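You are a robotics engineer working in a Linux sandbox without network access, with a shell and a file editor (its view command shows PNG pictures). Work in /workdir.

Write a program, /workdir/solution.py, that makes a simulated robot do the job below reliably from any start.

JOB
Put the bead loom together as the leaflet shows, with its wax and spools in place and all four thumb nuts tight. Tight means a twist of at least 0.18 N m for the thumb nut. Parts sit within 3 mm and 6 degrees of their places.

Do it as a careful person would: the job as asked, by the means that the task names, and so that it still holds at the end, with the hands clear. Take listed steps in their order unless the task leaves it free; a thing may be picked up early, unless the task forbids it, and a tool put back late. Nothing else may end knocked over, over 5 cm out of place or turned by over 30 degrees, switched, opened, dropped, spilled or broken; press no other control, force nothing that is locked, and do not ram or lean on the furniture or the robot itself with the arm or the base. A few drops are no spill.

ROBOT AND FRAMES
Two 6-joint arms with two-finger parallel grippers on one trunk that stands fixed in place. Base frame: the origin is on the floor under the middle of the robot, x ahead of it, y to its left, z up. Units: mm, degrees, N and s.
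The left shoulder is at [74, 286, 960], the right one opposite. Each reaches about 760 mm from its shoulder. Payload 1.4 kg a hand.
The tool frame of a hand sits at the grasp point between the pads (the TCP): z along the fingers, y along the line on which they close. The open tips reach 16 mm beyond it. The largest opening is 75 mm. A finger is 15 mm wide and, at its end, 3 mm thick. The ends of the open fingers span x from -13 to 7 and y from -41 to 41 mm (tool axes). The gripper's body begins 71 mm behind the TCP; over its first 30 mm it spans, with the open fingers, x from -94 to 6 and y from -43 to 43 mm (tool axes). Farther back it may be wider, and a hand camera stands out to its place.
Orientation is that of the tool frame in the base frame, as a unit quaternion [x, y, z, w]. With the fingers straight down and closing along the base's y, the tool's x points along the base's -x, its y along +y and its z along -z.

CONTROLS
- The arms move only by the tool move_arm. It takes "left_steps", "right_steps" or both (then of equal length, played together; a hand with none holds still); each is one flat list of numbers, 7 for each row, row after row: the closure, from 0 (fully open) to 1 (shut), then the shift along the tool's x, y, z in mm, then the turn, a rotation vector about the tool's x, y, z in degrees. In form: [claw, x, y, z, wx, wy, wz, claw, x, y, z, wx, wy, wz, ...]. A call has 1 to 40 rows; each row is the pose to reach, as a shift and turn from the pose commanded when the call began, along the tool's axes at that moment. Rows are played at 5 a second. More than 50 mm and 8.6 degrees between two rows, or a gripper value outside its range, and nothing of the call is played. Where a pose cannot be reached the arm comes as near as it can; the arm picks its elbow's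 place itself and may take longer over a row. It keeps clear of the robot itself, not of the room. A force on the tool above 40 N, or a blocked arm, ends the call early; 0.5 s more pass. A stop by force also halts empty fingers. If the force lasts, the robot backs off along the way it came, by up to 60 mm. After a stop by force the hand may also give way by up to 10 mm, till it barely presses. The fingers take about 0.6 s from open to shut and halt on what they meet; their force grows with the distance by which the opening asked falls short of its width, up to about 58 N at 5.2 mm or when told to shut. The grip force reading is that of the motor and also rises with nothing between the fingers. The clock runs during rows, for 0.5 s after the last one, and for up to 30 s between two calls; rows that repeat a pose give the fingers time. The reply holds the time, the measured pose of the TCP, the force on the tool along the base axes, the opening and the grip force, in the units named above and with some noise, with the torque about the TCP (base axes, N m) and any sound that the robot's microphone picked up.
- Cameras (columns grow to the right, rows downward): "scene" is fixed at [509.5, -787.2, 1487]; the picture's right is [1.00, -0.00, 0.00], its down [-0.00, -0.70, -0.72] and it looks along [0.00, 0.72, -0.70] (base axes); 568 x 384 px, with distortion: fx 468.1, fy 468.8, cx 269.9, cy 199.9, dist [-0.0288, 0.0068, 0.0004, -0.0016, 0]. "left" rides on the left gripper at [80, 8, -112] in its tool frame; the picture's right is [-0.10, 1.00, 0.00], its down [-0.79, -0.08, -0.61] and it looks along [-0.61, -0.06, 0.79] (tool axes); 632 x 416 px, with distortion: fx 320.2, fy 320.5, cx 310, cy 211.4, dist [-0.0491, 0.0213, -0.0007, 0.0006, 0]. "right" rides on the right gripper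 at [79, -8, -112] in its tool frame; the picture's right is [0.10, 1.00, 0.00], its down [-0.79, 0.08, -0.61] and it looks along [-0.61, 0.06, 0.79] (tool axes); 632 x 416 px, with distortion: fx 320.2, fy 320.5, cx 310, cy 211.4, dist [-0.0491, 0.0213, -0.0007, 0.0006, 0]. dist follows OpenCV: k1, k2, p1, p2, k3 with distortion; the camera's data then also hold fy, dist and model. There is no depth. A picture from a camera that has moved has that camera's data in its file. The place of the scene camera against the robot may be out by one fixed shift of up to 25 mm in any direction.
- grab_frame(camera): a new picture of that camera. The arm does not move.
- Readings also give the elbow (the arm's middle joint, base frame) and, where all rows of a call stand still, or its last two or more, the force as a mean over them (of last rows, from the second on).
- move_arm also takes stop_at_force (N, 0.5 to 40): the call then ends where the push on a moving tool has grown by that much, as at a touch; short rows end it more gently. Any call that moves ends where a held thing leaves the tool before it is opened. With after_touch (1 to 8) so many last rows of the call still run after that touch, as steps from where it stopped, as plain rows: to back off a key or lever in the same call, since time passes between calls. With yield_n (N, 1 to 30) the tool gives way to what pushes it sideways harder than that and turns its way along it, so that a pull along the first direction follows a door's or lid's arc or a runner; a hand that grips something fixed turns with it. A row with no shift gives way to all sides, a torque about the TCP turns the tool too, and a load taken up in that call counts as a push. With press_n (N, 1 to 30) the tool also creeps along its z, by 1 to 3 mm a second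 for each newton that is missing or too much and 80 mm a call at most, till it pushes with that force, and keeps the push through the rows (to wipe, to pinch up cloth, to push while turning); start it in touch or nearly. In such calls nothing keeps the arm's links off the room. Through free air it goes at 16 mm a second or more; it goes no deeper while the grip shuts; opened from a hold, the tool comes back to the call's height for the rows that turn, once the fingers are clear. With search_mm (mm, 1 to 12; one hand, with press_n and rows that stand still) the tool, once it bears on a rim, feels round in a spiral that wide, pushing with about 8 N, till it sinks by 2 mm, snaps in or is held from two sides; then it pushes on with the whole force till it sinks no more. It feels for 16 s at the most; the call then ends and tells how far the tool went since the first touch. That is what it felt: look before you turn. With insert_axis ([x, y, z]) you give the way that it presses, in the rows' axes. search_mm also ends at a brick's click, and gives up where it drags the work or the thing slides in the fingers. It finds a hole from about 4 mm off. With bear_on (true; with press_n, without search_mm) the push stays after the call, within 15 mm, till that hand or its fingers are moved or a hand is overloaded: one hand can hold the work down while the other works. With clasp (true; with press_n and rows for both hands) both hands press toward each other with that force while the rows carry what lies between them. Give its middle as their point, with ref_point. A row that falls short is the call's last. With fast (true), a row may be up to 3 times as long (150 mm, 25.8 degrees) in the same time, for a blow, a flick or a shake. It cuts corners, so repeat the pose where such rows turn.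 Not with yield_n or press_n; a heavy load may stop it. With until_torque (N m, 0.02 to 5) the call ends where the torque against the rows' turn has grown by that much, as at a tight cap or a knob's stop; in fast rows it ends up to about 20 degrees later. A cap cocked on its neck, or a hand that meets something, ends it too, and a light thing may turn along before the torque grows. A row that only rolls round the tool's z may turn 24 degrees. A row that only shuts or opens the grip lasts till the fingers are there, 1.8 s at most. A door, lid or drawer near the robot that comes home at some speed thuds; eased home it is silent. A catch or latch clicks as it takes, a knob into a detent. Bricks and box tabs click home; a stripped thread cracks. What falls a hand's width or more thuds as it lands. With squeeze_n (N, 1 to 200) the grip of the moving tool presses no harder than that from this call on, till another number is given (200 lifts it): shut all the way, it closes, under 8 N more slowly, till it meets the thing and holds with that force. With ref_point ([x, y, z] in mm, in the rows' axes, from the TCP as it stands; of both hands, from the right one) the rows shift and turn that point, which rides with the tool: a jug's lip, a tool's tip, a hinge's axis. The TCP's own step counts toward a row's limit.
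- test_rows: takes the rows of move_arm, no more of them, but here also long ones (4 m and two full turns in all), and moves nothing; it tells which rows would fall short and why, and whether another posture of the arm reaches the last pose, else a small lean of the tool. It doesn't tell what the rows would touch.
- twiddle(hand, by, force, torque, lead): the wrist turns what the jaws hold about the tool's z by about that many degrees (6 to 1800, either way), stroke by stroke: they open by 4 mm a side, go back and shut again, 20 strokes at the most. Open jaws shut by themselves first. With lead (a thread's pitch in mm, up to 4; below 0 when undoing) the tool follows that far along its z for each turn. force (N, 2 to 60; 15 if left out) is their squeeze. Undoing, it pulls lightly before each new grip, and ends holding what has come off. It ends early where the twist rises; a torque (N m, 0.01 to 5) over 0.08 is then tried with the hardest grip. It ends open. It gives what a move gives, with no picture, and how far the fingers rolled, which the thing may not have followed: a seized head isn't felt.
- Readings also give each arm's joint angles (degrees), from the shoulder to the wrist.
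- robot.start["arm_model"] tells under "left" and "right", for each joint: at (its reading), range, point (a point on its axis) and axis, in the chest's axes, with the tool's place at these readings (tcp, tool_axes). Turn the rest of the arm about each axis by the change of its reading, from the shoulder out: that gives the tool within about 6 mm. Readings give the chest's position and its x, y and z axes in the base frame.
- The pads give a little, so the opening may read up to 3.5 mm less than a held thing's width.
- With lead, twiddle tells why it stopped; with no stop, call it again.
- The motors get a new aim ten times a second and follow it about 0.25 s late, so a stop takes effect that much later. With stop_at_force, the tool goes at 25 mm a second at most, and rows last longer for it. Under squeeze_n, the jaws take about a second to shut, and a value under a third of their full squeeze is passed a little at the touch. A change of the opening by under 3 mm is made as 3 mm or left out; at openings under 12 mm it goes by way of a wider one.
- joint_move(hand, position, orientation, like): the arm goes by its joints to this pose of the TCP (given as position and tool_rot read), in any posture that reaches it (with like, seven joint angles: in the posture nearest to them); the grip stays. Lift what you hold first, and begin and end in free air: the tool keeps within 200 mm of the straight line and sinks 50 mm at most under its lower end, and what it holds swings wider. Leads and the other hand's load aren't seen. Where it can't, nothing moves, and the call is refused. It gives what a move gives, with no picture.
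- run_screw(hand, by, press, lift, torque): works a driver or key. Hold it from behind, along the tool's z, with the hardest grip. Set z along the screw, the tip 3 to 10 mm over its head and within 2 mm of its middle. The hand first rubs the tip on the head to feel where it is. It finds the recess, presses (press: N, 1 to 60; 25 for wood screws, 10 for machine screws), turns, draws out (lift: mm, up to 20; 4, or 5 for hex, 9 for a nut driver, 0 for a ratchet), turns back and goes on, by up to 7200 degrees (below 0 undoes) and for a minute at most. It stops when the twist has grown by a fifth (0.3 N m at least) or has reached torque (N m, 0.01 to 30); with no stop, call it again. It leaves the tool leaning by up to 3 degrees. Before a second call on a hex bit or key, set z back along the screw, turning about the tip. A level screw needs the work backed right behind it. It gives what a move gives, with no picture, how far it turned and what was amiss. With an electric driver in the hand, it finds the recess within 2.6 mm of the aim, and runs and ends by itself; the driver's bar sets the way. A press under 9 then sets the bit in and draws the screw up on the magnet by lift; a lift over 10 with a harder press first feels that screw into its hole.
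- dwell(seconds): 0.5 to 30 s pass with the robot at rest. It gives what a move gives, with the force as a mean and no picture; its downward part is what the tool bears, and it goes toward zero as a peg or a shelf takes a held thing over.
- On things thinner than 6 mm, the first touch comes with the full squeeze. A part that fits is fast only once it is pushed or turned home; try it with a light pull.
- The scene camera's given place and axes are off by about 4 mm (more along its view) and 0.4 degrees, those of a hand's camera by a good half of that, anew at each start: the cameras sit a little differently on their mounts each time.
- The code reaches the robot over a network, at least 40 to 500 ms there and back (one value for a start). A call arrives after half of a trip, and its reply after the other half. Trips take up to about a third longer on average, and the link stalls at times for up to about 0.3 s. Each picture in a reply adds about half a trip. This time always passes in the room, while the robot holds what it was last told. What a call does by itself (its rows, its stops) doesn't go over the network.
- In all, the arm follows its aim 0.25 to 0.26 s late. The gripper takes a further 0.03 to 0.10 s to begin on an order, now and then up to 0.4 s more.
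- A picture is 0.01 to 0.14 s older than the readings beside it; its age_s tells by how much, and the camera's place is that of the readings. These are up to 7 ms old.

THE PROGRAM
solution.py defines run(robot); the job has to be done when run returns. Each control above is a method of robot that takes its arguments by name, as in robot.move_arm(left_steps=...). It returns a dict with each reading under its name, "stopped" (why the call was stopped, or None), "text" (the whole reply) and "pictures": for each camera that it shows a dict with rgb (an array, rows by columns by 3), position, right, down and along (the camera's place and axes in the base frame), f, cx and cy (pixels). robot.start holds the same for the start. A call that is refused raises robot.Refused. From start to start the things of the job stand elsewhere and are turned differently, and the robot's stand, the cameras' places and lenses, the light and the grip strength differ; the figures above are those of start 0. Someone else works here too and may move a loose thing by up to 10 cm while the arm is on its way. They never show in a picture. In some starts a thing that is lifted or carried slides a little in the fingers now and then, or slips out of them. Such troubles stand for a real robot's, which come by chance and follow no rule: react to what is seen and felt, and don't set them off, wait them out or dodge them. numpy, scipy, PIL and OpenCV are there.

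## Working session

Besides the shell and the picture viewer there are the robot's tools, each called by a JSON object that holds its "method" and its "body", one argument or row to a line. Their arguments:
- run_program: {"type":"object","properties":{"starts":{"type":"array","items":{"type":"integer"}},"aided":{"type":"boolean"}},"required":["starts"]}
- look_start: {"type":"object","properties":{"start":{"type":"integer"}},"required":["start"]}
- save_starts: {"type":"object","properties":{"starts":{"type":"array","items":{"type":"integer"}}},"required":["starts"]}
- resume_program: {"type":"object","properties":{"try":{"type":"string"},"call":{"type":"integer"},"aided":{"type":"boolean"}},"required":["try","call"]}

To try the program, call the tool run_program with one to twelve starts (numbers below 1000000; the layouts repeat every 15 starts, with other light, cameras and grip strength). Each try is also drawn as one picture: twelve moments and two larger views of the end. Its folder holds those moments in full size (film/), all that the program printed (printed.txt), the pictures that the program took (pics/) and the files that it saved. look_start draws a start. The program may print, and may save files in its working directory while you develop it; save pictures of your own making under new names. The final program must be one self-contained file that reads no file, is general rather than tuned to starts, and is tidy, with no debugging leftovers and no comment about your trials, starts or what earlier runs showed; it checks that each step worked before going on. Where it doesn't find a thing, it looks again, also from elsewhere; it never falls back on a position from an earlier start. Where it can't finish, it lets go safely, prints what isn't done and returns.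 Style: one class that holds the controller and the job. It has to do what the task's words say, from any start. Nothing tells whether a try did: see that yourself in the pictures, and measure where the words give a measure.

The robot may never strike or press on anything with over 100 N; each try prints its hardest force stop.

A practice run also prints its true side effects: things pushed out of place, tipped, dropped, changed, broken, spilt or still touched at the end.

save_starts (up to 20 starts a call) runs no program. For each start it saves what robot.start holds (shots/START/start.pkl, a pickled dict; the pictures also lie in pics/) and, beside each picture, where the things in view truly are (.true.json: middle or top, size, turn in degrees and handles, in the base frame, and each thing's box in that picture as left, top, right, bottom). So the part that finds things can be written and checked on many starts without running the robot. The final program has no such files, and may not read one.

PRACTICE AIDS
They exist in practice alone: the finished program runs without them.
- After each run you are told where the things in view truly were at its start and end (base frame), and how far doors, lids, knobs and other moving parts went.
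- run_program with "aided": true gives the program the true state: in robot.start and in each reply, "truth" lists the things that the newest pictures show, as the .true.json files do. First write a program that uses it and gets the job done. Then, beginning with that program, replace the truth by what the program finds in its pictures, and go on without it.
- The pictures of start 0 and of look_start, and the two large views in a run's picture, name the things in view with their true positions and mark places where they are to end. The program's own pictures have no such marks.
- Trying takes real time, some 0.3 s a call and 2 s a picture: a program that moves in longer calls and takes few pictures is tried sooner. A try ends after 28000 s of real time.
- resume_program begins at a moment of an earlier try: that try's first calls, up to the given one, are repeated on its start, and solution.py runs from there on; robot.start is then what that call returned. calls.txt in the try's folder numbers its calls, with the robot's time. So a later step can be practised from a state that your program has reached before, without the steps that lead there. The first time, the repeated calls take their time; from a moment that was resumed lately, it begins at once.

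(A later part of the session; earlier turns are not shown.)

{"method": "resume_program", "body": {
  "try": "020_start0",
  "call": 180,
  "aided": true
}}

```text
start 0: the program ran to its end; ended at 397 s after 43 calls; force stops 0; side effects: none; picture: runs/021_start0/film.png
truly, at the start (base frame, mm): loom bed middle [443.0, -31.0, 784.0], turned -47.0 degrees; thread wax middle [547.0, -338.0, 750.0], turned -150.0 degrees; warp spool middle [621.0, -196.0, 760.0], turned -11.0 degrees; loom side middle [507.0, 104.0, 763.0], turned 126.0 degrees; warp roller middle [222.0, 193.0, 763.0], turned -70.0 degrees; comb bar middle [729.0, -364.0, 749.0], turned -179.0 degrees; warp spool middle [603.0, -286.0, 760.0], turned -105.0 degrees; loom side middle [540.0, 189.0, 763.0], turned -46.0 degrees; warp roller middle [243.0, 136.0, 763.0], turned -70.0 degrees; comb bar middle [671.0, -89.0, 749.0], turned -132.0 degrees; thumb nut middle [299.0, -42.0, 748.0], turned -47.0 degrees; thumb nut middle [310.0, -118.0, 748.0], turned 111.0 degrees; thumb nut middle [448.0, -235.0, 748.0], turned 70.0 degrees; thumb nut middle [760.0, -183.0, 748.0], turned -40.0 degrees; roller rest middle [232.0, 165.0, 753.0], turned -70.0 degrees
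truly, at the end (base frame, mm): loom bed middle [443.0, -31.0, 784.0], turned -47.0 degrees; thread wax middle [443.0, -32.0, 768.0], turned -113.0 degrees; warp spool middle [476.0, -67.0, 778.0], turned 0.0 degrees; loom side middle [406.0, -65.0, 781.0], turned 133.0 degrees; warp roller middle [363.0, 57.0, 789.0], turned -48.0 degrees; comb bar middle [729.0, -364.0, 749.0], turned -179.0 degrees; warp spool middle [409.0, 5.0, 778.0], turned -68.0 degrees; loom side middle [479.0, 3.0, 781.0], turned -47.0 degrees; warp roller middle [522.0, -117.0, 789.0], turned -47.0 degrees; comb bar middle [671.0, -89.0, 749.0], turned -132.0 degrees; thumb nut middle [299.0, -42.0, 748.0], turned -47.0 degrees; thumb nut middle [310.0, -118.0, 748.0], turned 111.0 degrees; thumb nut middle [448.0, -235.0, 748.0], turned 70.0 degrees; thumb nut middle [760.0, -183.0, 748.0], turned -40.0 degrees; sealed bead pot middle [389.0, 615.0, 779.0], turned -45.0 degrees; sealed bead pot middle [460.0, 559.0, 779.0], turned -45.0 degrees
40s]       down shake 0.0 [ 0.7 -0.3  2.4] a0.7 F [2.0, -1.2, -1.2] ([314.0, 308.0, 756.0], -153.0, 9)
[197 341s]       down shake 0.0 [ 0.1  0.4 -0.2] a0.1 F [0.4, 0.3, 5.1] ([314.0, 309.0, 754.0], -154.0, 9)
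[200 344s]   released res78 rol58 ([314.0, 308.0, 753.0], -154.0, 9) bed [([443.0, -31.0, 784.0], -47.0, 0)]
[200 344s] CHECKPOINT roller
[200 344s] TAKE roller left cost 0.8 lean 8 grip [-4.  0.  8.] askew [0. 0.] at [313. 312. 752.] -> seat [-118.    0.] true ([314.0, 308.0, 753.0], -154.0, 9)
[206 354s]   reached in 2 res76 rol54 err [-0.2  1.1  1. ] elbow 139
[209 357s]     load 0.48/351* 0.48/353 0.48/352  in hand [ 1.7 -0.   0.2  0.  -0.1  0.1] rel [131.3 223.5   6.3] a73.4 bed None ([310.0, 309.0, 795.0], -154.0, 9)
[209 357s]   taken, width 24.8 ([310.0, 309.0, 795.0], -154.0, 9)
        align 0.46 -> 0.66 [ 2.5 -0.3 -0.6 -0.1 -0.2  0.1] 716
[211 362s]     load 0.51/353* 0.52/352 0.51/352  in hand [ 1.6 -0.   0.3  0.  -0.1  0.1] rel [ 2.   1.7 58.2] a0.1 bed 0.62 ([363.0, 58.0, 847.0], -48.0, 2)
[213 366s]     load 0.49/353* 0.49/352 0.49/354  in hand [ 1.6 -0.   0.4  0.  -0.1  0.1] rel [-1.6  1.1 37.3] a0.4 bed 0.60 ([361.0, 55.0, 826.0], -48.0, 3)
[214 368s]       down shake 0.0 [-0.3 -0.5 31.6] a0.1 F [1.1, -1.8, 0.2] ([362.0, 55.0, 820.0], -48.0, 3)
[215 370s]       down shake 0.0 [ 0.3 -0.5 25.8] a0.1 F [-0.2, -0.1, 2.2] ([363.0, 55.0, 815.0], -48.0, 3)
[216 371s]       down shake 0.0 [ 0.4 -0.2 20.2] a0.1 F [-0.9, -1.0, 1.3] ([363.0, 55.0, 809.0], -48.0, 3)
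[217 372s]       down shake 0.0 [0.9 0.2 7.1] a0.1 F [-0.3, 0.0, 1.5] ([363.0, 56.0, 796.0], -48.0, 3)
[218 373s]       down shake 0.0 [1.3 0.2 0.5] a0.1 F [-0.1, 0.2, 2.3] ([363.0, 56.0, 789.0], -48.0, 3)
[221 376s]   released bed60 res81 com58 ([363.0, 57.0, 789.0], -48.0, 9) bed [([443.0, -31.0, 784.0], -47.0, 0)]
[221 376s] CHECKPOINT comb
Setback: a comb can't be reached.
[222 382s] CHECKPOINT comb
Setback: a comb can't be reached.
[222 382s] CHECKPOINT comb
Setback: a comb can't be reached.
[222 382s] CHECKPOINT comb
Setback: a comb can't be reached.
[222 382s] CHECKPOINT comb
Setback: a comb can't be reached.
[222 382s] CHECKPOINT comb
Setback: a comb can't be reached.
[222 382s] CHECKPOINT comb
Setback: a comb can't be reached.
[222 382s] CHECKPOINT comb
Setback: a comb can't be reached.
[222 382s] CHECKPOINT comb
Setback: a comb can't be reached.
Giving up: a comb can't be reached.
Not done: 2 x comb not in place; 4 x nut not in place; 4 x nut not tight.
real time 90 cpu 24
```

```bash
cd /workdir && ls && wc -l src/*.py && ls dev && ls runs | tail -5 && cat src/10_geometry.py src/20_shapes.py
```

```text
__pycache__
dev
pics
runs
shots
solution.py
src
start0
v
  198 src/10_geometry.py
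  277 src/20_shapes.py
  168 src/30_matching.py
  344 src/40_filter.py
  289 src/50_planning.py
  451 src/60_motion.py
 1727 total
G.json
a1.py
base.py
build.sh
c1.py
d1.py
e1.py
e2.py
e3.py
e4.py
e5.py
e6.py
e7.py
ed.py
full.py
g1.py
g2.py
geo.py
h1.py
h2.py
h3.py
j1.py
j2.py
j3.py
j4.py
j5.py
k1.py
k10.py
k2.py
k3.py
k4.py
k5.py
k6.py
k7.py
k8.py
k9.py
kin.py
lay.py
lg.py
lib.py
m1.py
mont.py
n0.py
noturn.py
p1.py
p2.py
plot.py
probe.py
r1.py
resume.py
show.py
t1.py
t2.py
tm.py
trace.py
vis.py
wrap.py
017_start5
018_start5
019_start5
020_start0
021_start0
"""Assembles the bead loom: wax, spools, sides, rollers, comb bars and thumb nuts, in the leaflet's order.

Every picture is matched against edge models of the parts. One Kalman filter takes from these
matches both the places of the parts and the errors of the arms' readings, so the hands can be
steered in the frame of the table. Units are mm, degrees, N and N m; poses are 4 x 4 matrices.
"""
from contextlib import suppress
from itertools import permutations
from types import SimpleNamespace as Record

import cv2
import numpy as np
from scipy.spatial.transform import Rotation

X, Y, Z = np.eye(3)
HANDS = ("left", "right")
TABLE = 740.0
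FULL_OPENING = 75.0

# The loom, in the frame of its bed (origin in the middle of the underside).
BED_TOP, STUD_TOP, STUD_X, STUD_Y, PEG_X, PEG_TOP, RING_TOP = 18.0, 88.0, 80.0, 50.0, 49.0, 39.0, 24.0
SIDE_HEIGHT, NOTCH_X, NOTCH_FLOOR, AXLE_RADIUS = 46.0, 118.0, 25.3, 5.0
COMB_HEIGHT, NUT_HEIGHT, NUT_TRAVEL, NUT_PITCH = 12.0, 16.6, 6.0, 1.0
REST_AXLE_HEIGHT, REST_AXLE_X = 22.6, 30.0
LEAFLET_SLOPE = 60.0
RESTING_HEIGHT = {"roller": 13.0}

# A finger in the tool frame, by level: z, x of its back edge, thickness. Its front edge is straight.
FINGER = np.array([[16.0, -10.0, 3.0], [-4.0, -24.0, 7.5], [-20.0, -38.0, 13.5],
                   [-42.0, -62.0, 23.5], [-58.0, -94.0, 31.0], [-72.0, -94.0, 31.0]])
FINGER_FRONT = 6.5


# ---------------------------------------------------------------------------------------- poses

def unit(v):
    return v / np.linalg.norm(v, axis=-1, keepdims=True)


def pose(rotation, position):
    rotation, position = np.asarray(rotation, float), np.asarray(position, float)
    out = np.zeros(np.broadcast_shapes(rotation.shape[:-2], position.shape[:-1]) + (4, 4))
    out[..., :3, :3], out[..., :3, 3], out[..., 3, 3] = rotation, position, 1.0
    return out


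def shift(vector):
    return pose(np.eye(3), vector)


def turn(axis, degrees):
    vector = np.asarray(axis, float) * np.asarray(degrees, float)[..., None]
    return twist(np.concatenate([np.zeros_like(vector), vector], axis=-1))


def twist(values):
    """The pose for a shift and a rotation vector."""
    values = np.asarray(values, float)
    rotation = Rotation.from_rotvec(values[..., 3:].reshape(-1, 3), degrees=True).as_matrix()
    return pose(rotation.reshape(values.shape[:-1] + (3, 3)), values[..., :3])


def untwist(poses):
    vector = Rotation.from_matrix(poses[..., :3, :3].reshape(-1, 3, 3)).as_rotvec(degrees=True)
    return np.concatenate([poses[..., :3, 3], vector.reshape(poses.shape[:-2] + (3,))], axis=-1)


def inverse(poses):
    back = np.swapaxes(poses[..., :3, :3], -1, -2)
    return pose(back, -(back @ poses[..., :3, 3:])[..., 0])


def carry(poses, points):
    """The points (n x 3, or one) of a frame, in the frame that holds its pose."""
    points = np.asarray(points, float)
    if points.ndim == 1:
        return poses[..., :3, :3] @ points + poses[..., :3, 3]
    return points @ np.swapaxes(poses[..., :3, :3], -1, -2) + poses[..., None, :3, 3]


def standing(x, y, yaw, z=TABLE):
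    return shift([x, y, z]) @ turn(Z, yaw)


def heading(poses):
    return np.degrees(np.arctan2(poses[..., 1, 0], poses[..., 0, 0]))


def tilt(poses):
    """The angle between a frame's z and the vertical, whichever way up it is."""
    return np.degrees(np.arccos(np.minimum(np.abs(poses[..., 2, 2]), 1.0)))


def wrap(degrees, period=360.0):
    return (degrees + period / 2) % period - period / 2


def blend(start, goal, step, turn_step=6.0):
    """Poses along the straight way from start to goal, the goal included."""
    way = untwist(inverse(start) @ goal)
    count = max(1, int(np.ceil(max(np.linalg.norm(way[:3]) / step, np.linalg.norm(way[3:]) / turn_step))))
    return start @ twist(np.arange(1, count + 1)[:, None] / count * way)


def pointing(yaw, lean=0.0, roll=0.0):
    """The tool with its fingers down and forward by lean, facing yaw, rolled about the fingers."""
    return turn(Z, yaw) @ turn(Y, 180.0 - np.asarray(lean, float)) @ turn(Z, roll)


# ----------------------------------------------------------------------------------------- arms

def read_arm(start, hand):
    """The chain of an arm: a swivel, three parallel pitch joints, a wrist yaw and a roll."""
    model = start["arm_model"][hand]
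    chest = pose(np.transpose(start["chest axes"]), start["chest position"])
    live = [i for i, (low, high) in enumerate(model["range"]) if low < high]
    axes = Rotation.from_matrix(np.transpose(model["tool_axes"])).as_matrix()
    arm = Record(at=np.array(model["at"])[live], limits=np.array(model["range"])[live],
                 points=carry(chest, np.array(model["point"])[live]), tool=chest @ pose(axes, model["tcp"]),
                 axes=unit(np.array(model["axis"])[live] @ chest[:3, :3].T))
    arm.base = arm.points[0]
    wrist = arm.points[5] + arm.axes[5] * ((arm.points[4] - arm.points[5]) @ arm.axes[5])
    arm.wrist = carry(inverse(arm.tool), wrist)
    arm.outward = np.cross(arm.axes[1], Z)
    arm.plane = [complex((p - arm.base) @ arm.outward, (p - arm.base)[2]) for p in (*arm.points[1:4], wrist)]
    return arm


def forward(arm, joints):
    """The tool's pose, and each joint's point and axis, for joint angles (... x 6)."""
    chain, points, axes = shift(np.zeros(joints.shape[:-1] + (3,))), [], []
    for i, (point, axis) in enumerate(zip(arm.points, arm.axes)):
        points.append(carry(chain, point))
        axes.append(chain[..., :3, :3] @ axis)
        chain = chain @ shift(point) @ turn(axis, joints[..., i] - arm.at[i]) @ shift(-point)
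    return chain @ arm.tool, np.stack(points, axis=-2), np.stack(axes, axis=-2)


def joints_for(arm, tools):
    """The joint angles for tool poses, and how many degrees they keep from their nearest limit."""
    def angle(first, second, axis):
        return np.degrees(np.arctan2((np.cross(first, second) * axis).sum(-1), (first * second).sum(-1)))

    def wrist_angles(frames, outward):
        normal, along = np.cross(Z, outward), frames[..., :3, 2]
        hinge = unit(np.cross(normal, along))
        pitch = (hinge * outward).sum(-1) + 1j * hinge[..., 2]
        return hinge, pitch, angle(normal, along, hinge), angle(hinge, frames[..., :3, 0], along)

    shoulder, elbow, knuckle, wrist = arm.plane
    offset = carry(tools, arm.wrist) - arm.base
    outward = unit(offset * [1, 1, 0])
    hinge, pitch_0, yaw_0, roll_0 = wrist_angles(arm.tool, arm.outward)
    _, pitch, yaw, roll = wrist_angles(tools, outward)
    span = (offset * outward).sum(-1) + 1j * offset[..., 2] + (knuckle - wrist) * pitch / pitch_0 - shoulder
    upper, fore = abs(elbow - shoulder), abs(knuckle - elbow)
    cosine = (np.abs(span) ** 2 - upper ** 2 - fore ** 2) / (2 * upper * fore)
    bend = np.arccos(np.clip(cosine, -1, 1))
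    lift = -np.angle(span / (upper + fore * np.exp(-1j * bend)) / (elbow - shoulder), deg=True)
    fold = np.degrees(bend) + np.angle((knuckle - elbow) / (elbow - shoulder), deg=True)
    change = np.stack([angle(arm.outward, outward, arm.axes[0]), lift, fold,
                       -np.angle(pitch / pitch_0, deg=True) - lift - fold,
                       (yaw - yaw_0) * np.sign(hinge @ arm.axes[4]),
                       (roll - roll_0) * np.sign(arm.tool[:3, 2] @ arm.axes[5])], axis=-1)
    middle = arm.limits.mean(axis=1)
    joints = middle + wrap(arm.at + change - middle)
    slack = np.minimum(joints - arm.limits[:, 0], arm.limits[:, 1] - joints).min(axis=-1)
    stretch = np.where(cosine < 1, np.degrees(bend), -np.degrees(np.arccosh(np.maximum(cosine, 1))))
    return joints, np.minimum(slack, (stretch - 10.0) / 2)


# An arm's errors: joint offsets, sag under gravity, play, its base, what a stretched elbow adds, a
# remainder that changes as it moves, and its camera's mount. These are their usual values and spreads.
OFFSET, SAG, PLAY, BASE, STRETCH, REMAINDER, MOUNT = (slice(6 * i, 6 * i + 6) for i in range(7))
ARM_ERRORS = np.r_[np.zeros(6), 0, .06, .04, .15, .1, .1, 0, .2, .2, .2, .15, .1, np.zeros(24)]
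ARM_SPREAD = np.r_[1, 1.5, 1.5, 3, 2, 2, 0, .08, .08, .15, .15, .15, 0, .15, .15, .15, .15, .15,
                   12, 12, 12, 1.2, 1.2, 1.2, 5, 5, 5, .4, .4, .5, 1, 1, 1, .22, .22, .22, 2, 2, 3, .25, .25, .25]


def stretched(joints):
    """Zero while the elbow is well bent, and more as it straightens."""
    return np.clip((45 - joints[..., 2]) / 15, 0, 2)


def true_tool(arm, errors, read):
    """Where the tool truly is when it reads as given."""
    joints, _ = joints_for(arm, read)
    nominal, points, axes = forward(arm, joints)
    hand = carry(nominal, [-43.0, 0.0, -130.0])
    load = np.zeros(joints.shape)
    for centre, mass, carried_by in ((hand, 1.2, 6), (points[..., 3, :], 0.8, 3), (points[..., 2, :], 1.2, 2)):
        lever = (np.cross(centre[..., None, :] - points, -Z) * axes).sum(-1) / 100
        load[..., :carried_by] += mass * lever[..., :carried_by]
    bent = joints + errors[..., OFFSET] + errors[..., SAG] * load + errors[..., PLAY] * np.tanh(5 * load)
    base = shift(arm.base) @ twist(errors[..., BASE]) @ shift(-arm.base)
    outer = shift(read[..., :3, 3]) @ turn(arm.axes[0], joints[..., 0])
    strain = outer @ twist(errors[..., STRETCH] * stretched(joints)[..., None]) @ inverse(outer)
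    return base @ forward(arm, bent)[0] @ inverse(nominal) @ strain @ read @ twist(errors[..., REMAINDER])


# --------------------------------------------------------------------------------------- shapes

def shape(colours, body, boxes=(), rods=(), lines=(), circles=(), lean=0.0):
    """A part's model: solid boxes (low, high) and rods (end, end, radius), and the edges to look for.

    The body (half length, half width, bottom, top) gives the points that have to show the part's
    colours, and round it pairs of points of which at least one must not.
    """
    def arrays(items):
        return [[np.array(value, float) for value in item] for item in items]

    def outline(grow, z):
        if model.round:
            return ring(z * Z, Z, length + grow, 14)[0]
        x, y = length + grow, width + grow
        points = [[u, sign * y, z] for sign in (-1, 1) for u in np.linspace(-x, x, 8)]
        points += [[sign * x, v, z] for sign in (-1, 1) for v in np.linspace(-y, y, 5)[1:-1]]
        return carry(turn(X, lean), points)

    length, width, bottom, top = body
    model = Record(colours=colours, body=body, round=length == width, lines=arrays(lines), circles=arrays(circles),
                   boxes=[(np.minimum(a, b), np.maximum(a, b)) for a, b in arrays(boxes)], rods=arrays(rods))
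    margin = 2.0 + width / 25
    model.inside = np.vstack([outline(-margin, top - 1), outline(-margin, bottom + 1)[::2], outline(-0.6 * width, top)[::2]])
    model.around = np.stack([outline(margin, bottom), outline(margin, top)])
    model.hulls = [box_corners(low, high) for low, high in model.boxes]
    model.hulls += [np.vstack([ring(end, unit(b - a), radius, 16)[0] for end in (a, b)]) for a, b, radius in model.rods]
    model.hulls = model.hulls or [outline(0, top)]
    model.corners = np.vstack(model.hulls)
    return model


def joined(model, other, at):
    """A model with another fixed to it, at a pose that is turned by quarter turns only."""
    return Record(**{**vars(model), "colours": model.colours + " " + other.colours,
                     "lines": model.lines + [carry(at, line) for line in other.lines],
                     "circles": model.circles + [(carry(at, c), at[:3, :3] @ axis, r) for c, axis, r in other.circles],
                     "rods": model.rods + [(*carry(at, [a, b]), radius) for a, b, radius in other.rods],
                     "boxes": model.boxes + [np.sort(carry(at, box), axis=0) for box in other.boxes],
                     "hulls": model.hulls + [carry(at, hull) for hull in other.hulls]})


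def box_corners(low, high):
    return np.array([[x, y, z] for x in (low[0], high[0]) for y in (low[1], high[1]) for z in (low[2], high[2])], float)


def box_edges(low, high):
    corners = box_corners(low, high)
    return [(corners[i], corners[i + bit]) for i in range(8) for bit in (1, 2, 4) if not i & bit]


def skin(low, high, spacing):
    """Points on the faces of a box."""
    axes = [np.linspace(a, b, 2 + int((b - a) / spacing)) for a, b in zip(low, high)]
    grid = np.stack(np.meshgrid(*axes), axis=-1).reshape(-1, 3)
    return grid[(np.isclose(grid, low) | np.isclose(grid, high)).any(axis=1)]


def ring(centre, axis, radius, count):
    """Points round a circle, and its direction at each."""
    first = unit(np.cross(axis, X if abs(axis[0]) < 0.7 else Y))
    angles = np.arange(count)[:, None] * 2 * np.pi / count
    spokes = np.cos(angles) * first + np.sin(angles) * np.cross(axis, first)
    return centre + radius * spokes, np.cross(axis, spokes)


def build_shapes():
    """The models of all parts. Long parts lie along their x; all but the roller have z = 0 below."""
    both = (-1, 1)
    posts = [([i * STUD_X, j * STUD_Y], STUD_TOP - 0.8, 2.9) for i in both for j in both]
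    posts += [([i * PEG_X, 0], PEG_TOP - 0.6, 2.9) for i in both]
    slab = ([-150, -70, 0], [150, 70, BED_TOP - 1.5])
    bed = shape("brown", (150, 70, 0, BED_TOP), [slab],
                [([*at, BED_TOP], [*at, top], radius) for at, top, radius in posts], box_edges(*slab),
                [([*at, top], Z, radius) for at, top, radius in posts] + [((RING_TOP - 0.8) * Z, Z, r) for r in (17.1, 19.4)])

    inner, outer, top, half = NOTCH_X - 5.7, NOTCH_X + 5.7, SIDE_HEIGHT, 9.15
    profile = [(138, 0), (138, top - 3), (135, top), (outer + 2, top), (outer, top - 3), (outer, NOTCH_FLOOR),
               (inner, NOTCH_FLOOR), (inner, top - 3), (inner - 1.5, top)]
    profile += [(-x, z) for x, z in reversed(profile)]
    side = shape("pale", (138, half, 0, top),
                 [([-138, -half, 0], [138, half, NOTCH_FLOOR]), ([-inner, -half, 0], [inner, half, top - 2]),
                  ([1.5 - inner, -half, 0], [inner - 1.5, half, top])]
                 + [([i * outer, -half, 0], [i * 138, half, top - 3]) for i in both],
                 lines=[([x, j * half, z], [u, j * half, w]) for j in both
                        for (x, z), (u, w) in zip(profile, profile[1:] + profile[:1])]
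                 + [([x, -half, z], [x, half, z]) for x, z in profile],
                 circles=[([i * STUD_X, 0, top], Z, 3.8) for i in both])

    top = COMB_HEIGHT - 0.7
    bar = ([-62, -11, 0], [62, 11, top])
    comb = shape("brown", (62, 11, 0, top), [bar], [([-30, 0, top + 3], [30, 0, top + 3], 3.0)], box_edges(*bar),
                 [([i * STUD_Y, 0, top], Z, 3.6) for i in both])
    turned = ((-39.0, 39.0, 13.0), (39.0, 40.0, 12.0), (40.0, 62.0, 4.3), (62.0, 72.0, 9.3), (63.7, 70.3, 11.0))
    turned += tuple((-b, -a, radius) for a, b, radius in turned[1:])
    roller = shape("pale", (39.4, 11, -5, 5), rods=[(a * X, b * X, radius) for a, b, radius in turned],
                   circles=[(i * x * X, X, r) for i in both for x, r in ((39, 13), (40, 12), (63.7, 11), (70.3, 11), (72, 9.3))])
    board = ([-85, -62, 0], [85, 62, 6.4])
    rest = shape("pale", (85, 62, 0, 6.4),
                 [board] + [([i * 46, j * REST_AXLE_X + k * 6, 6], [i * 54, j * REST_AXLE_X + k * 12, 26])
                            for i in both for j in both for k in both], lines=box_edges(*board))
    nut = shape("yellow white", (13, 13, 6.4, 16.3),
                rods=[(0 * Z, 7.4 * Z, 7.2), (7.4 * Z, 15.3 * Z, 13.4), (15.3 * Z, 16.2 * Z, 12.6)],
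                circles=[(z * Z, Z, r) for z, r in ((7.4, 13.4), (15.3, 13.5), (16.2, 12.6), (16.2, 3.1))])
    wax = shape("yellow", (16, 16, 0, 19), rods=[(0 * Z, 18.5 * Z, 15.8)],
                circles=[(0 * Z, Z, 15.8), (18.5 * Z, Z, 15.8), (19.6 * Z, Z, 14.5)])
    spool = shape("red pale", (13.5, 13.5, 0, 39.3),
                  rods=[(0 * Z, 3 * Z, 13.5), (3 * Z, 36.3 * Z, 13.0), (36.3 * Z, 39.3 * Z, 13.5)],
                  circles=[(z * Z, Z, r) for z, r in ((0, 13.5), (3, 13), (36.3, 13.5), (39.3, 13.5), (39.3, 3.4))])
    sheet = carry(shift(6 * Z) @ turn(X, LEAFLET_SLOPE), [[-210, 0, 0], [210, 0, 0], [210, 297, 0], [-210, 297, 0]])
    leaflet = shape("print", (210, 148.5, 0, 0), lines=zip(sheet, np.roll(sheet, 1, axis=0)), lean=LEAFLET_SLOPE)
    for points in (leaflet.inside, leaflet.around, leaflet.corners, *leaflet.hulls):
        points += sheet.mean(axis=0)
    return dict(bed=bed, leaflet=leaflet, rest=rest, side=side, comb=comb, roller=roller, spool=spool, wax=wax, nut=nut)


def finger_shape(opening):
    """The outline of the fingers as the hand's own camera sees it."""
    outline = np.array([[6, 20.95, -42], [6, 11.46, -20], [3.92, 8.26, -4], [5.88, 3.32, 16], [5.88, 0.4, 16],
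                        [-6.02, 0.4, 16], [-24.13, 0.88, -4], [-38.63, 2.01, -20]]) + opening / 2 * Y
    both = [outline * [1, sign, 1] for sign in (-1, 1)]
    return Record(colours="", lines=[edge for line in both for edge in zip(line, line[1:])],
                  boxes=[], rods=[], circles=[], corners=np.vstack(both))


SHAPES = build_shapes()
PLATFORM_TOP = skin([-100, -425, 858], [164, 425, 858], 12)


def edge_points(model, eye, spacing):
    """Points on a model's edges and outlines as seen from eye, and the edge's direction at each."""
    lines, points, directions = list(model.lines), [], []
    for a, b, radius in model.rods:
        axis = unit(b - a)
        across = eye - a - axis * ((eye - a) @ axis)
        near = min(radius / np.linalg.norm(across), 1.0)
        for sign in (-1, 1):
            rim = radius * (near * unit(across) + sign * np.sqrt(1 - near ** 2) * np.cross(axis, unit(across)))
            lines.append((a + rim, b + rim))
    for a, b in lines:
        count = max(1, int(np.linalg.norm(b - a) / spacing))
        points.append(a + (np.arange(count)[:, None] + 0.5) / count * (b - a))
        directions.append(np.tile(unit(b - a), (count, 1)))
    for centre, axis, radius in model.circles:
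        on_ring, along = ring(centre, axis, radius, max(10, int(6.3 * radius / spacing)))
        points.append(on_ring)
        directions.append(along)
    return np.vstack(points), np.vstack(directions)


def hides(model, eye, points, skin=0.25):
    """For each point, whether the model's solids stand between it and the eye."""
    rays = points - eye
    rays[np.abs(rays) < 1e-9] = 1e-9
    hidden = np.zeros(len(points), bool)
    for low, high in model.boxes:
        first, second = (low + skin - eye) / rays, (high - skin - eye) / rays
        enter, leave = np.minimum(first, second).max(axis=1), np.maximum(first, second).min(axis=1)
        hidden |= (enter < leave) & (enter < 1) & (leave > 0)
    for a, b, radius in model.rods:
        axis, start = unit(b - a), eye - a
        along, height = rays @ axis, start @ axis
        across, off = rays - along[:, None] * axis, start - height * axis
        square, mixed = (across ** 2).sum(axis=1), across @ off
        root = np.sqrt(np.maximum(mixed ** 2 - square * (off @ off - (radius - skin) ** 2), 0))
        first, second = (skin - height) / along, (np.linalg.norm(b - a) - skin - height) / along
        enter = np.maximum((-mixed - root) / square, np.minimum(first, second))
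        leave = np.minimum((-mixed + root) / square, np.maximum(first, second))
        hidden |= (enter < leave) & (enter < 1) & (leave > 0)
    return hidden


def hand_hulls(opening):
    """Convex pieces of the gripper in the tool frame."""
    hulls = [box_corners([-94, -45, -101], [6, 45, -71]), box_corners([-94, -opening / 2, -72], [6, opening / 2, -58])]
    for sign in (-1, 1):
        levels = [[[x, sign * (opening / 2 + y), z] for x in (back, FINGER_FRONT) for y in (0, thickness)]
                  for z, back, thickness in FINGER]
        hulls += [np.array(lower + upper) for lower, upper in zip(levels, levels[1:])]
    return hulls


# ------------------------------------------------------------------------------------- pictures

def read_picture(picture):
    axes = Rotation.from_matrix(np.transpose([picture["right"], picture["down"], picture["along"]])).as_matrix()
    rgb = np.asarray(picture["rgb"])
    return Record(rgb=rgb, image=cv2.GaussianBlur(rgb.astype(np.float32), (0, 0), 0.5),
                  size=np.array(rgb.shape[1::-1]), given=pose(axes, picture["position"]),
                  focal=np.array([picture["f"], picture.get("fy", picture["f"])]),
                  centre=np.array([picture["cx"], picture["cy"]]),
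                  distortion=np.array(picture.get("dist", np.zeros(5)), float),
                  blocked=np.zeros(rgb.shape[:2], bool), edges={})


def project(view, points):
    """Pixels for points in the camera's frame; what lies behind the camera lands far outside."""
    k1, k2, p1, p2, _ = view.distortion
    depth = np.maximum(points[..., 2], 1.0)
    x, y = points[..., 0] / depth, points[..., 1] / depth
    square = np.minimum(x * x + y * y, 2.0)
    radial = 1 + square * (k1 + square * k2)
    bend_x, bend_y = np.clip(x, -2, 2), np.clip(y, -2, 2)
    pixels = np.stack([x * radial + 2 * p1 * bend_x * bend_y + p2 * (square + 2 * bend_x ** 2),
                       y * radial + 2 * p2 * bend_x * bend_y + p1 * (square + 2 * bend_y ** 2)], axis=-1)
    return np.clip(pixels * view.focal + view.centre, -9999, 9999)


def in_sight(view, pixels, border=3):
    inside = ((pixels > border) & (pixels < view.size - 1 - border)).all(axis=-1)
    columns, rows = np.moveaxis(np.where(inside[..., None], np.round(pixels), 0).astype(int), -1, 0)
    return inside & ~view.blocked[rows, columns]


def silhouette(view, hulls):
    """The pixels that convex solids, given in the camera's frame, cover."""
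    mask = np.zeros(view.blocked.shape, np.uint8)
    for hull in hulls:
        ahead = hull[hull[:, 2] > 15]
        if len(ahead) >= 3:
            outline = cv2.convexHull(np.round(project(view, ahead) * 8).astype(np.int32))
            cv2.fillConvexPoly(mask, outline, 1, shift=3)
    return mask


def visible_edges(view, model, placed, solids, pitch=3.0):
    """The model's edge points that the view shows, their pixels and normals; poses are in the camera's frame."""
    eye = inverse(placed)[:3, 3]
    nearest = np.linalg.norm(eye - np.clip(eye, model.corners.min(axis=0), model.corners.max(axis=0)))
    spacing = 0.8 * pitch * max(nearest, 40.0) / view.focal[0]
    points, directions = edge_points(model, eye, spacing)
    seen = carry(placed, points)
    pixels = project(view, seen)
    along = (project(view, carry(placed, points + 0.1 * directions)) - pixels) / 0.1
    length = np.linalg.norm(along, axis=1)
    keep = np.flatnonzero((seen[:, 2] > 20) & in_sight(view, pixels) & (length * seen[:, 2] > 0.15 * view.focal[0]))
    keep = keep[np.diff(np.floor(np.cumsum(length[keep]) * spacing / pitch), prepend=-1) > 0]
    for other, at in solids:
        if len(keep):
            back = inverse(at)
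            keep = keep[~hides(other, back[:3, 3], carry(back, seen[keep]))]
    along = along[keep] / length[keep, None]
    return points[keep], pixels[keep], np.c_[along[:, 1], -along[:, 0]]


def edge_maps(view, reach):
    """For six directions of the normal, how strong an edge lies within about that many pixels."""
    if reach not in view.edges:
        across, down = (cv2.Sobel(cv2.GaussianBlur(view.image, (0, 0), 0.8), -1, *order) / 8 for order in ((1, 0), (0, 1)))
        level, disc = view.image.mean(axis=2) + 25, cv2.getStructuringElement(cv2.MORPH_ELLIPSE, (2 * (reach // 2) + 1,) * 2)
        view.edges[reach] = []
        for cosine, sine in zip(np.cos(np.arange(6) * np.pi / 6).tolist(), np.sin(np.arange(6) * np.pi / 6).tolist()):
            square, askew = (np.linalg.norm(a * across + b * down, axis=2) for a, b in ((cosine, sine), (-sine, cosine)))
            strength = np.maximum((square - 2 * askew) / level - 0.015, 0)
            view.edges[reach].append(cv2.GaussianBlur(cv2.dilate(strength / (strength + 0.04), disc), (0, 0), reach / 2))
    return np.array(view.edges[reach])


def find_steps(view, pixels, normals, reach):
    """For each pixel, the strongest colour steps along its normal: their offsets and strengths (0 to 1)."""
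    offsets = np.arange(-reach - 1, reach + 1.01, 0.5)
    line = pixels[:, None] + offsets[:, None] * normals[:, None]
    aside = np.c_[-normals[:, 1], normals[:, 0]][:, None]
    before, middle, after = (cv2.remap(view.image, (line + side * aside).astype(np.float32), None, cv2.INTER_LINEAR,
                                       borderMode=cv2.BORDER_REPLICATE) for side in (-1, 0, 1))
    profile = (before + middle + after) / 3
    slope = np.linalg.norm(profile[:, 2:] - profile[:, :-2], axis=2)
    askew = np.linalg.norm(after - before, axis=2)[:, 2:-2] / 2
    left, peak, right = slope[:, :-2], slope[:, 1:-1], slope[:, 2:]
    fine = np.clip(0.25 * (left - right) / np.minimum(left - 2 * peak + right, -1e-6), -0.3, 0.3)
    strength = np.maximum((peak - askew) / (profile[:, 2:-2].mean(axis=2) + 25) - 0.025, 0)
    strength *= (peak >= left) & (peak > right)
    best = np.argsort(-strength, axis=1)[:, :6]
    strength = np.take_along_axis(strength, best, axis=1)
    return np.take_along_axis(offsets[2:-2] + fine, best, axis=1), strength / (strength + 0.1)
```

```bash
cd /workdir && cat src/50_planning.py
```

```text
# ------------------------------------------------------------------------------------- planning

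CELL, MAP_CORNER, MAP_SHAPE = 2.0, np.array([-200.0, -1000.0]), (650, 1000)
MARGINS = (2.0, 4.0, 7.0, 14.0, 30.0)
RELAY_COST, STROKE_STEP, NUT_OPENING = 9.0, 4.0, 38.0


def cells(points):
    index = np.round((points[..., :2] - MAP_CORNER) / CELL).astype(int)
    return np.clip(index[..., 0], 0, MAP_SHAPE[0] - 1), np.clip(index[..., 1], 0, MAP_SHAPE[1] - 1)


def height_maps(world, without=None):
    """How high a point has to stay over each spot to keep each margin from the robot and the parts that stand still."""
    hulls = [platform(world)]
    for part in world.parts:
        if not part.known or part.parent in HANDS or part is without:
            continue
        at = where(world, part)
        if part.kind == "leaflet":
            slope = np.tan(np.radians(LEAFLET_SLOPE))
            hulls += [carry(at, box_corners([-215, y, 0], [215, 200, min((y + 8) * slope, 270)])) for y in range(-4, 150, 4)]
        else:
            hulls += [carry(at, hull) for hull in part.model.hulls]
    heights = np.zeros(MAP_SHAPE, np.float32)
    for hull in sorted(hulls, key=lambda hull: hull[:, 2].max()):
        outline = np.round((hull[:, 1::-1] - MAP_CORNER[::-1]) / CELL * 8).astype(np.int32)
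        cv2.fillConvexPoly(heights, cv2.convexHull(outline), float(hull[:, 2].max()), shift=3)
    discs = [cv2.getStructuringElement(cv2.MORPH_ELLIPSE, (2 * int(margin / CELL) + 1,) * 2) for margin in MARGINS]
    return np.array([np.maximum(cv2.dilate(heights, disc) + 0.7 * margin, TABLE + 1) for disc, margin in zip(discs, MARGINS)])


def hand_points(opening):
    """Points all over the fingers, the gripper's body, the wrist and the camera, in the tool frame."""
    points = [skin([-94, -44, -101], [6, 44, -71], 9), skin([72, -20, -130], [94, 20, -106], 12),
              skin([-10, -6, -135], [72, 6, -120], 12)]
    points += [ring(np.array([-44.0, 0, z]), Z, 33, 16)[0] for z in range(-110, -240, -14)]
    for z in np.r_[16:-5:-4, -10:-72:-7]:
        back, thickness = (np.interp(-z, -FINGER[:, 0], FINGER[:, i]) for i in (1, 2))
        outline = skin([back, 0, -1], [FINGER_FRONT, thickness, 1], 7)
        outline = np.unique(outline * [1, 1, 0], axis=0) + [0, opening / 2, z]
        points += [outline, outline * [1, -1, 1]]
    return np.vstack(points)


def part_points(kind):
    corners = SHAPES[kind].corners
    return skin(corners.min(axis=0), corners.max(axis=0), 7)


def room(maps, poses, points):
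    """For each pose, how many of the margins all the points keep."""
    kept = []
    for some in np.array_split(poses, 1 + len(poses) // 300):
        placed = carry(some, points)
        rows, columns = cells(placed)
        kept.append(sum((placed[..., 2] > layer[rows, columns]).all(axis=-1).astype(int) for layer in maps))
    return np.concatenate(kept)


def reading_for(world, hand, goals, rounds=3):
    """What the arm has to read for its tool to be truly at the goals."""
    reads = goals
    for _ in range(rounds):
        reads = reads @ inverse(true_tool(world.arms[hand], world.mean[SLOTS[hand]], reads)) @ goals
    return reads


def effort(world, hand, maps, tools, points, lift):
    """How hard it is to come down by lift to each tool pose: infinite if out of reach or in the way of things."""
    arm, flat = world.arms[hand], tools.reshape(-1, 4, 4)
    costs = np.full(len(flat), np.inf)
    near = np.flatnonzero(joints_for(arm, flat)[1] > -25)
    if len(near):
        reads = reading_for(world, hand, flat[near], 1)
        joints, slack = joints_for(arm, reads)
        slack = np.minimum(slack, joints_for(arm, shift(lift * Z) @ reads)[1])
        near, strain = near[slack > 2], (8 / np.maximum(slack, 2) + stretched(joints))[slack > 2]
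        if len(near):
            costs[near] = np.array([np.inf, 4, 1.2, 0.3, 0, 0])[room(maps, flat[near], points)] + strain
    return costs.reshape(tools.shape[:-2])


def grips_for(kind):
    """The ways to hold a part: tool poses in its frame, the points between the pads, costs, and its width there."""
    width, top, depth, offsets = {
        "wax": (32.0, 20.0, 11.0, {0: 0}), "spool": (27.0, 39.3, 20.0, {0: 0}), "nut": (27.0, NUT_HEIGHT, 11.0, {0: 0}),
        "side": (18.3, SIDE_HEIGHT, 24.0, {0: 1, 22: 0, -22: 0.2, 45: 2, -45: 2}),
        "comb": (22.0, COMB_HEIGHT, 9.3, {0: 0, 14: 0.2, -14: 0.2, 28: 1, -28: 1}),
        "roller": (26.0, 13.0, 22.0, {0: 0, 10: 0.1, -10: 0.1, 20: 0.5, -20: 0.5})}[kind]
    poses, pads, costs = [], [], []
    for lean in (-20, -10, 0, 8, 14, 20, 26, 32, 38, 44, 50, 55):
        for offset, cost in offsets.items():
            pads.append([offset, 0, top - depth / 2])
            poses.append(shift([offset, 0, top - depth]) @ fingertips(lean, min(depth / 2, 8)))
            costs.append((lean / 35) ** 2 + cost)
    return Record(poses=np.array(poses), pads=np.array(pads), costs=np.array(costs), width=width)


def fingertips(lean, bite):
    """The leaning tool with its lowest point at height zero, and its pads over the origin that far from their tips."""
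    tool = pointing(0, lean)
    sunk = carry(tool, [[FINGER_FRONT - 0.5, 0, 16], [-7, 0, 16]])[:, 2].min()
    return shift([-carry(tool, [-3, 0, 16 - bite])[0], 0, -sunk]) @ tool


def same_as(kind):
    """The turns that leave a part looking the same."""
    if SHAPES[kind].round:
        return turn(Z, np.arange(0, 360, 12.0))
    flips = turn(Z, [0.0, 180.0])
    return (flips[:, None] @ turn(X, np.arange(-40, 41, 10.0))).reshape(-1, 4, 4) if kind == "roller" else flips


def approaches(kind, width):
    """The ways to meet a part, as (turn, opening, cost): squarely, or askew so that the closing fingers set it straight."""
    ways = [(np.eye(4), width + 18, 0.0)]
    for sign in (-1, 1):
        if kind == "side":
            ways += [(turn(X, sign * angle), width + 18 + angle / 2, (angle / 11) ** 2) for angle in (8, 16, 23, 30)]
        if kind == "comb":
            ways += [(turn(Z, sign * angle), min(width + 18 + 0.8 * angle, FULL_OPENING), angle / 8) for angle in (15, 30, 42, 52)]
    return ways


def taking(world, hand, kind, at, maps, maps_without):
    """For each grip on a part at this pose: the least cost to take it so, the tool's pose in its frame, the opening."""
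    grips, alike = grips_for(kind), same_as(kind)[:, None]
    costs, tools, openings = [], [], []
    for askew, opening, cost in approaches(kind, grips.width):
        swung = alike @ shift(grips.pads) @ askew @ shift(-grips.pads)
        efforts = effort(world, hand, maps, at @ swung @ grips.poses, hand_points(opening), 25) + cost
        if cost:
            free = room(maps_without, (shift(6 * Z) @ at @ swung).reshape(-1, 4, 4), part_points(kind)).reshape(efforts.shape)
            efforts += np.array([8, 3, 1, 0, 0, 0])[free]
        costs += list(efforts)
        tools += list(swung @ grips.poses)
        openings += [opening] * len(alike)
    best, each = np.argmin(costs, axis=0), np.arange(len(grips.poses))
    return Record(costs=np.array(costs)[best, each] + grips.costs, tools=np.array(tools)[best, each], openings=np.array(openings)[best])


def putting(world, hand, kind, at, maps, lift):
    """For each grip: the least cost to set a part down at this pose, and the tool's pose in that frame."""
    grips = grips_for(kind)
    tools = same_as(kind)[:, None] @ grips.poses
    efforts = effort(world, hand, maps, at @ tools, hand_points(grips.width + 7), lift)
    return Record(costs=efforts.min(axis=0), tools=tools[efforts.argmin(axis=0), np.arange(len(grips.poses))])


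def strokes_for(world, maps, seat):
    """The hand and the longest clockwise run of tool poses, relative to a nut on this seat, with which to turn it."""
    angles, best = -np.arange(0, 720, STROKE_STEP), Record(worth=0, hand=None, tools=[])
    for hand in HANDS:
        for lean in (0, 10, 20, 28, 36, 44):
            tools = turn(Z, angles) @ shift((NUT_HEIGHT - 7.5) * Z) @ fingertips(lean, 4)
            fine = np.tile(effort(world, hand, maps, seat @ tools[:len(angles) // 2], hand_points(NUT_OPENING), 8) < 6.1, 2)
            for first in np.flatnonzero(fine[1:] & ~fine[:-1]) + 1:
                run = tools[first:first + np.argmin(np.append(fine[first:], False))]
                if len(run) * (1 - lean / 100) > best.worth:
                    best = Record(worth=len(run) * (1 - lean / 100), hand=hand, tools=run)
    return best


def seats(kind):
    """Where parts of this kind belong, in the bed's frame."""
    both, sides_top = (-1, 1), BED_TOP + SIDE_HEIGHT
    return {"wax": [standing(0, 0, 0, BED_TOP)], "spool": [standing(i * PEG_X, 0, 0, BED_TOP) for i in both],
            "side": [standing(0, j * STUD_Y, 0, BED_TOP) for j in both],
            "roller": [standing(i * NOTCH_X, 0, 90, BED_TOP + NOTCH_FLOOR + AXLE_RADIUS) for i in both],
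            "comb": [standing(i * STUD_X, 0, 90, sides_top) for i in both],
            "nut": [standing(i * STUD_X, j * STUD_Y, 0, sides_top + COMB_HEIGHT + NUT_TRAVEL) for i in both for j in both]}[kind]


REST_SLOTS = [shift([0, side * REST_AXLE_X, REST_AXLE_HEIGHT]) for side in (-1, 1)]
# How far above its seat a part first meets what guides it there.
ENTRY = dict(wax=RING_TOP - BED_TOP, spool=PEG_TOP - BED_TOP, side=STUD_TOP - BED_TOP,
             roller=SIDE_HEIGHT - NOTCH_FLOOR + 8, comb=STUD_TOP - BED_TOP - SIDE_HEIGHT,
             nut=STUD_TOP - BED_TOP - SIDE_HEIGHT - COMB_HEIGHT - NUT_TRAVEL)


def vacant(world, kind, parent, places):
    taken = [part.base[:2, 3] for part in world.fitted + world.parts if part.kind == kind and part.parent is parent]
    return [place for place in places if all(np.linalg.norm(place[:2, 3] - other) > 10 for other in taken)]


def free_seats(world, kind):
    return vacant(world, kind, world.bed, seats(kind))


def free_spots(world, kind, maps, count):
    """Some poses for a part where the table has been seen bare and nothing stands near."""
    draws = np.random.default_rng(0)
    x, y, yaw = draws.uniform([230, -480, 0], [560, 480, 180], (1500, 3)).T
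    spots = shift(np.c_[x, y, np.full(len(x), TABLE + RESTING_HEIGHT.get(kind, 0.0))]) @ turn(Z, yaw)
    index = np.round((carry(spots, SHAPES[kind].around[0])[..., :2] - GROUND[0, 0, :2]) / 10).astype(int)
    inner = cv2.erode(world.bare.astype(np.uint8), np.ones((5, 5), np.uint8), borderValue=0) > 0
    spots = spots[inner[np.maximum(index[..., 0], 0), index[..., 1]].all(axis=1)]
    return spots[np.argsort(-room(maps, shift(3 * Z) @ spots, part_points(kind)), kind="stable")[:count]] if len(spots) else spots


def cheapest_move(part, takes, puts, parent, place):
    """The best hand and grip, given the costs of both hands at both ends."""
    costs = np.array([takes[hand].costs + puts[hand].costs for hand in HANDS])
    side, grip = np.unravel_index(np.argmin(costs), costs.shape)
    take, put, grips = takes[HANDS[side]], puts[HANDS[side]], grips_for(part.kind)
    return Record(cost=costs[side, grip], urgency=put.costs[grip], hand=HANDS[side], part=part, parent=parent, place=place,
                  take=take.tools[grip], opening=take.openings[grip], grip=grips.poses[grip], put=put.tools[grip],
                  width=grips.width, takes=takes, puts=puts)


def plan_move(world, kind):
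    """The next move for a loose part of this kind: to a seat, or to a better spot if no grip serves at both ends."""
    maps, free, moves = height_maps(world), free_seats(world, kind), []
    puts = [{hand: putting(world, hand, kind, where(world, world.bed) @ seat, maps, ENTRY[kind] + 8) for hand in HANDS} for seat in free]
    for part in world.parts:
        if part.kind == kind and part.known and part.parent is not world.bed:
            without = height_maps(world, part)
            takes = {hand: taking(world, hand, kind, where(world, part), maps, without) for hand in HANDS}
            moves.append([cheapest_move(part, takes, put, world.bed, seat) for put, seat in zip(puts, free)])
    shares = [[row[seat] for row, seat in zip(moves, order)] for order in permutations(range(len(free)), len(moves))]
    share = min(shares, key=lambda share: sum(min(move.cost, 3 * RELAY_COST) for move in share))
    move = min(share, key=lambda move: move.cost - 2 * min(move.urgency, RELAY_COST))
    if move.cost < RELAY_COST:
        return move
    options, without, grips = [move], height_maps(world, move.part), grips_for(kind)
    for spot in free_spots(world, kind, without, 40):
        downs = {hand: putting(world, hand, kind, spot, without, 25) for hand in HANDS}
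        options.append(cheapest_move(move.part, move.takes, downs, None, spot))
        options[-1].cost += 4 + min((downs[hand].costs + grips.costs + move.puts[hand].costs).min() for hand in HANDS)
    return min(options, key=lambda option: option.cost)


def alike_tools(kind, in_hand):
    """The tool's poses in a place's frame that set a held part there."""
    alike = same_as(kind)
    if SHAPES[kind].round:
        alike = turn(Z, np.arange(0, 360, 2.0))
    elif kind == "roller":
        alike = (turn(Z, [0.0, 180.0])[:, None] @ turn(X, np.arange(-90, 90, 2.0))).reshape(-1, 4, 4)
    return alike @ inverse(in_hand)


def departure(kind, placed):
    """How far a part is from a place, given its pose in that place's frame: sideways, upwards and in degrees."""
    axis = 2 if SHAPES[kind].round else 0
    angle = np.degrees(np.arccos(min(abs(placed[axis, axis]), 1.0)))
    return np.linalg.norm(placed[:2, 3]), placed[2, 3], angle if kind == "roller" else max(angle, tilt(placed))


def joint_path(arm, corners, step, turn_step):
    """Tool poses along straight lines in joint space, no farther apart than the steps."""
    path = []
    for first, last in zip(corners, corners[1:]):
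        fine = forward(arm, np.linspace(first, last, 9))[0]
        ways = untwist(inverse(fine[:-1]) @ fine[1:])
        count = 8 * max(np.linalg.norm(ways[:, :3], axis=1).max() / step, np.linalg.norm(ways[:, 3:], axis=1).max() / turn_step)
        path.append(forward(arm, np.linspace(first, last, 2 + int(count))[1:])[0])
    return np.concatenate(path)


def route(world, hand, maps, points, start, goal):
    """The corners (joint angles) of a short and clear way between two poses as the arm reads them, or None."""
    arm, draws = world.arms[hand], np.random.default_rng(0)
    first, last = joints_for(arm, np.array([start, goal]))[0]
    ups = [np.array([0, -raised, 0, 0, 0, 0]) for raised in (0.0, 8.0, 18.0, 32.0)]
    ways = [[first, first + up, last + down, last] for up in ups for down in ups]
    for _ in range(40):
        tuck = draws.normal([0, -20, 15, 0, 0, 0], [4, 12, 20, 15, 10, 10])
        ways.append([first, first + ups[1], first + tuck, last + tuck, last + ups[1], last])
    best, lowest = None, np.inf
    for number, corners in enumerate(ways):
        corners = [corner for corner, before in zip(corners, [None] + corners) if before is None or np.abs(corner - before).max() > 1e-6]
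        if len(corners) < 2:
            return [first, last]
        if number >= len(ups) ** 2 and lowest < 60:
            break
        inner = np.array(corners[1:-1]).reshape(-1, 6)
        if ((inner < arm.limits[:, 0] + 2) | (inner > arm.limits[:, 1] - 2)).any():
            continue
        path = joint_path(arm, corners, 12.0, 4.0)
        if len(path) * 0.15 < lowest:
            kept = room(maps, true_tool(arm, world.mean[SLOTS[hand]], path), points)
            cost = len(path) * 0.15 + np.array([np.inf, 40, 12, 4, 1, 0])[kept].sum()
            if cost < lowest:
                best, lowest = corners, cost
    return best
```

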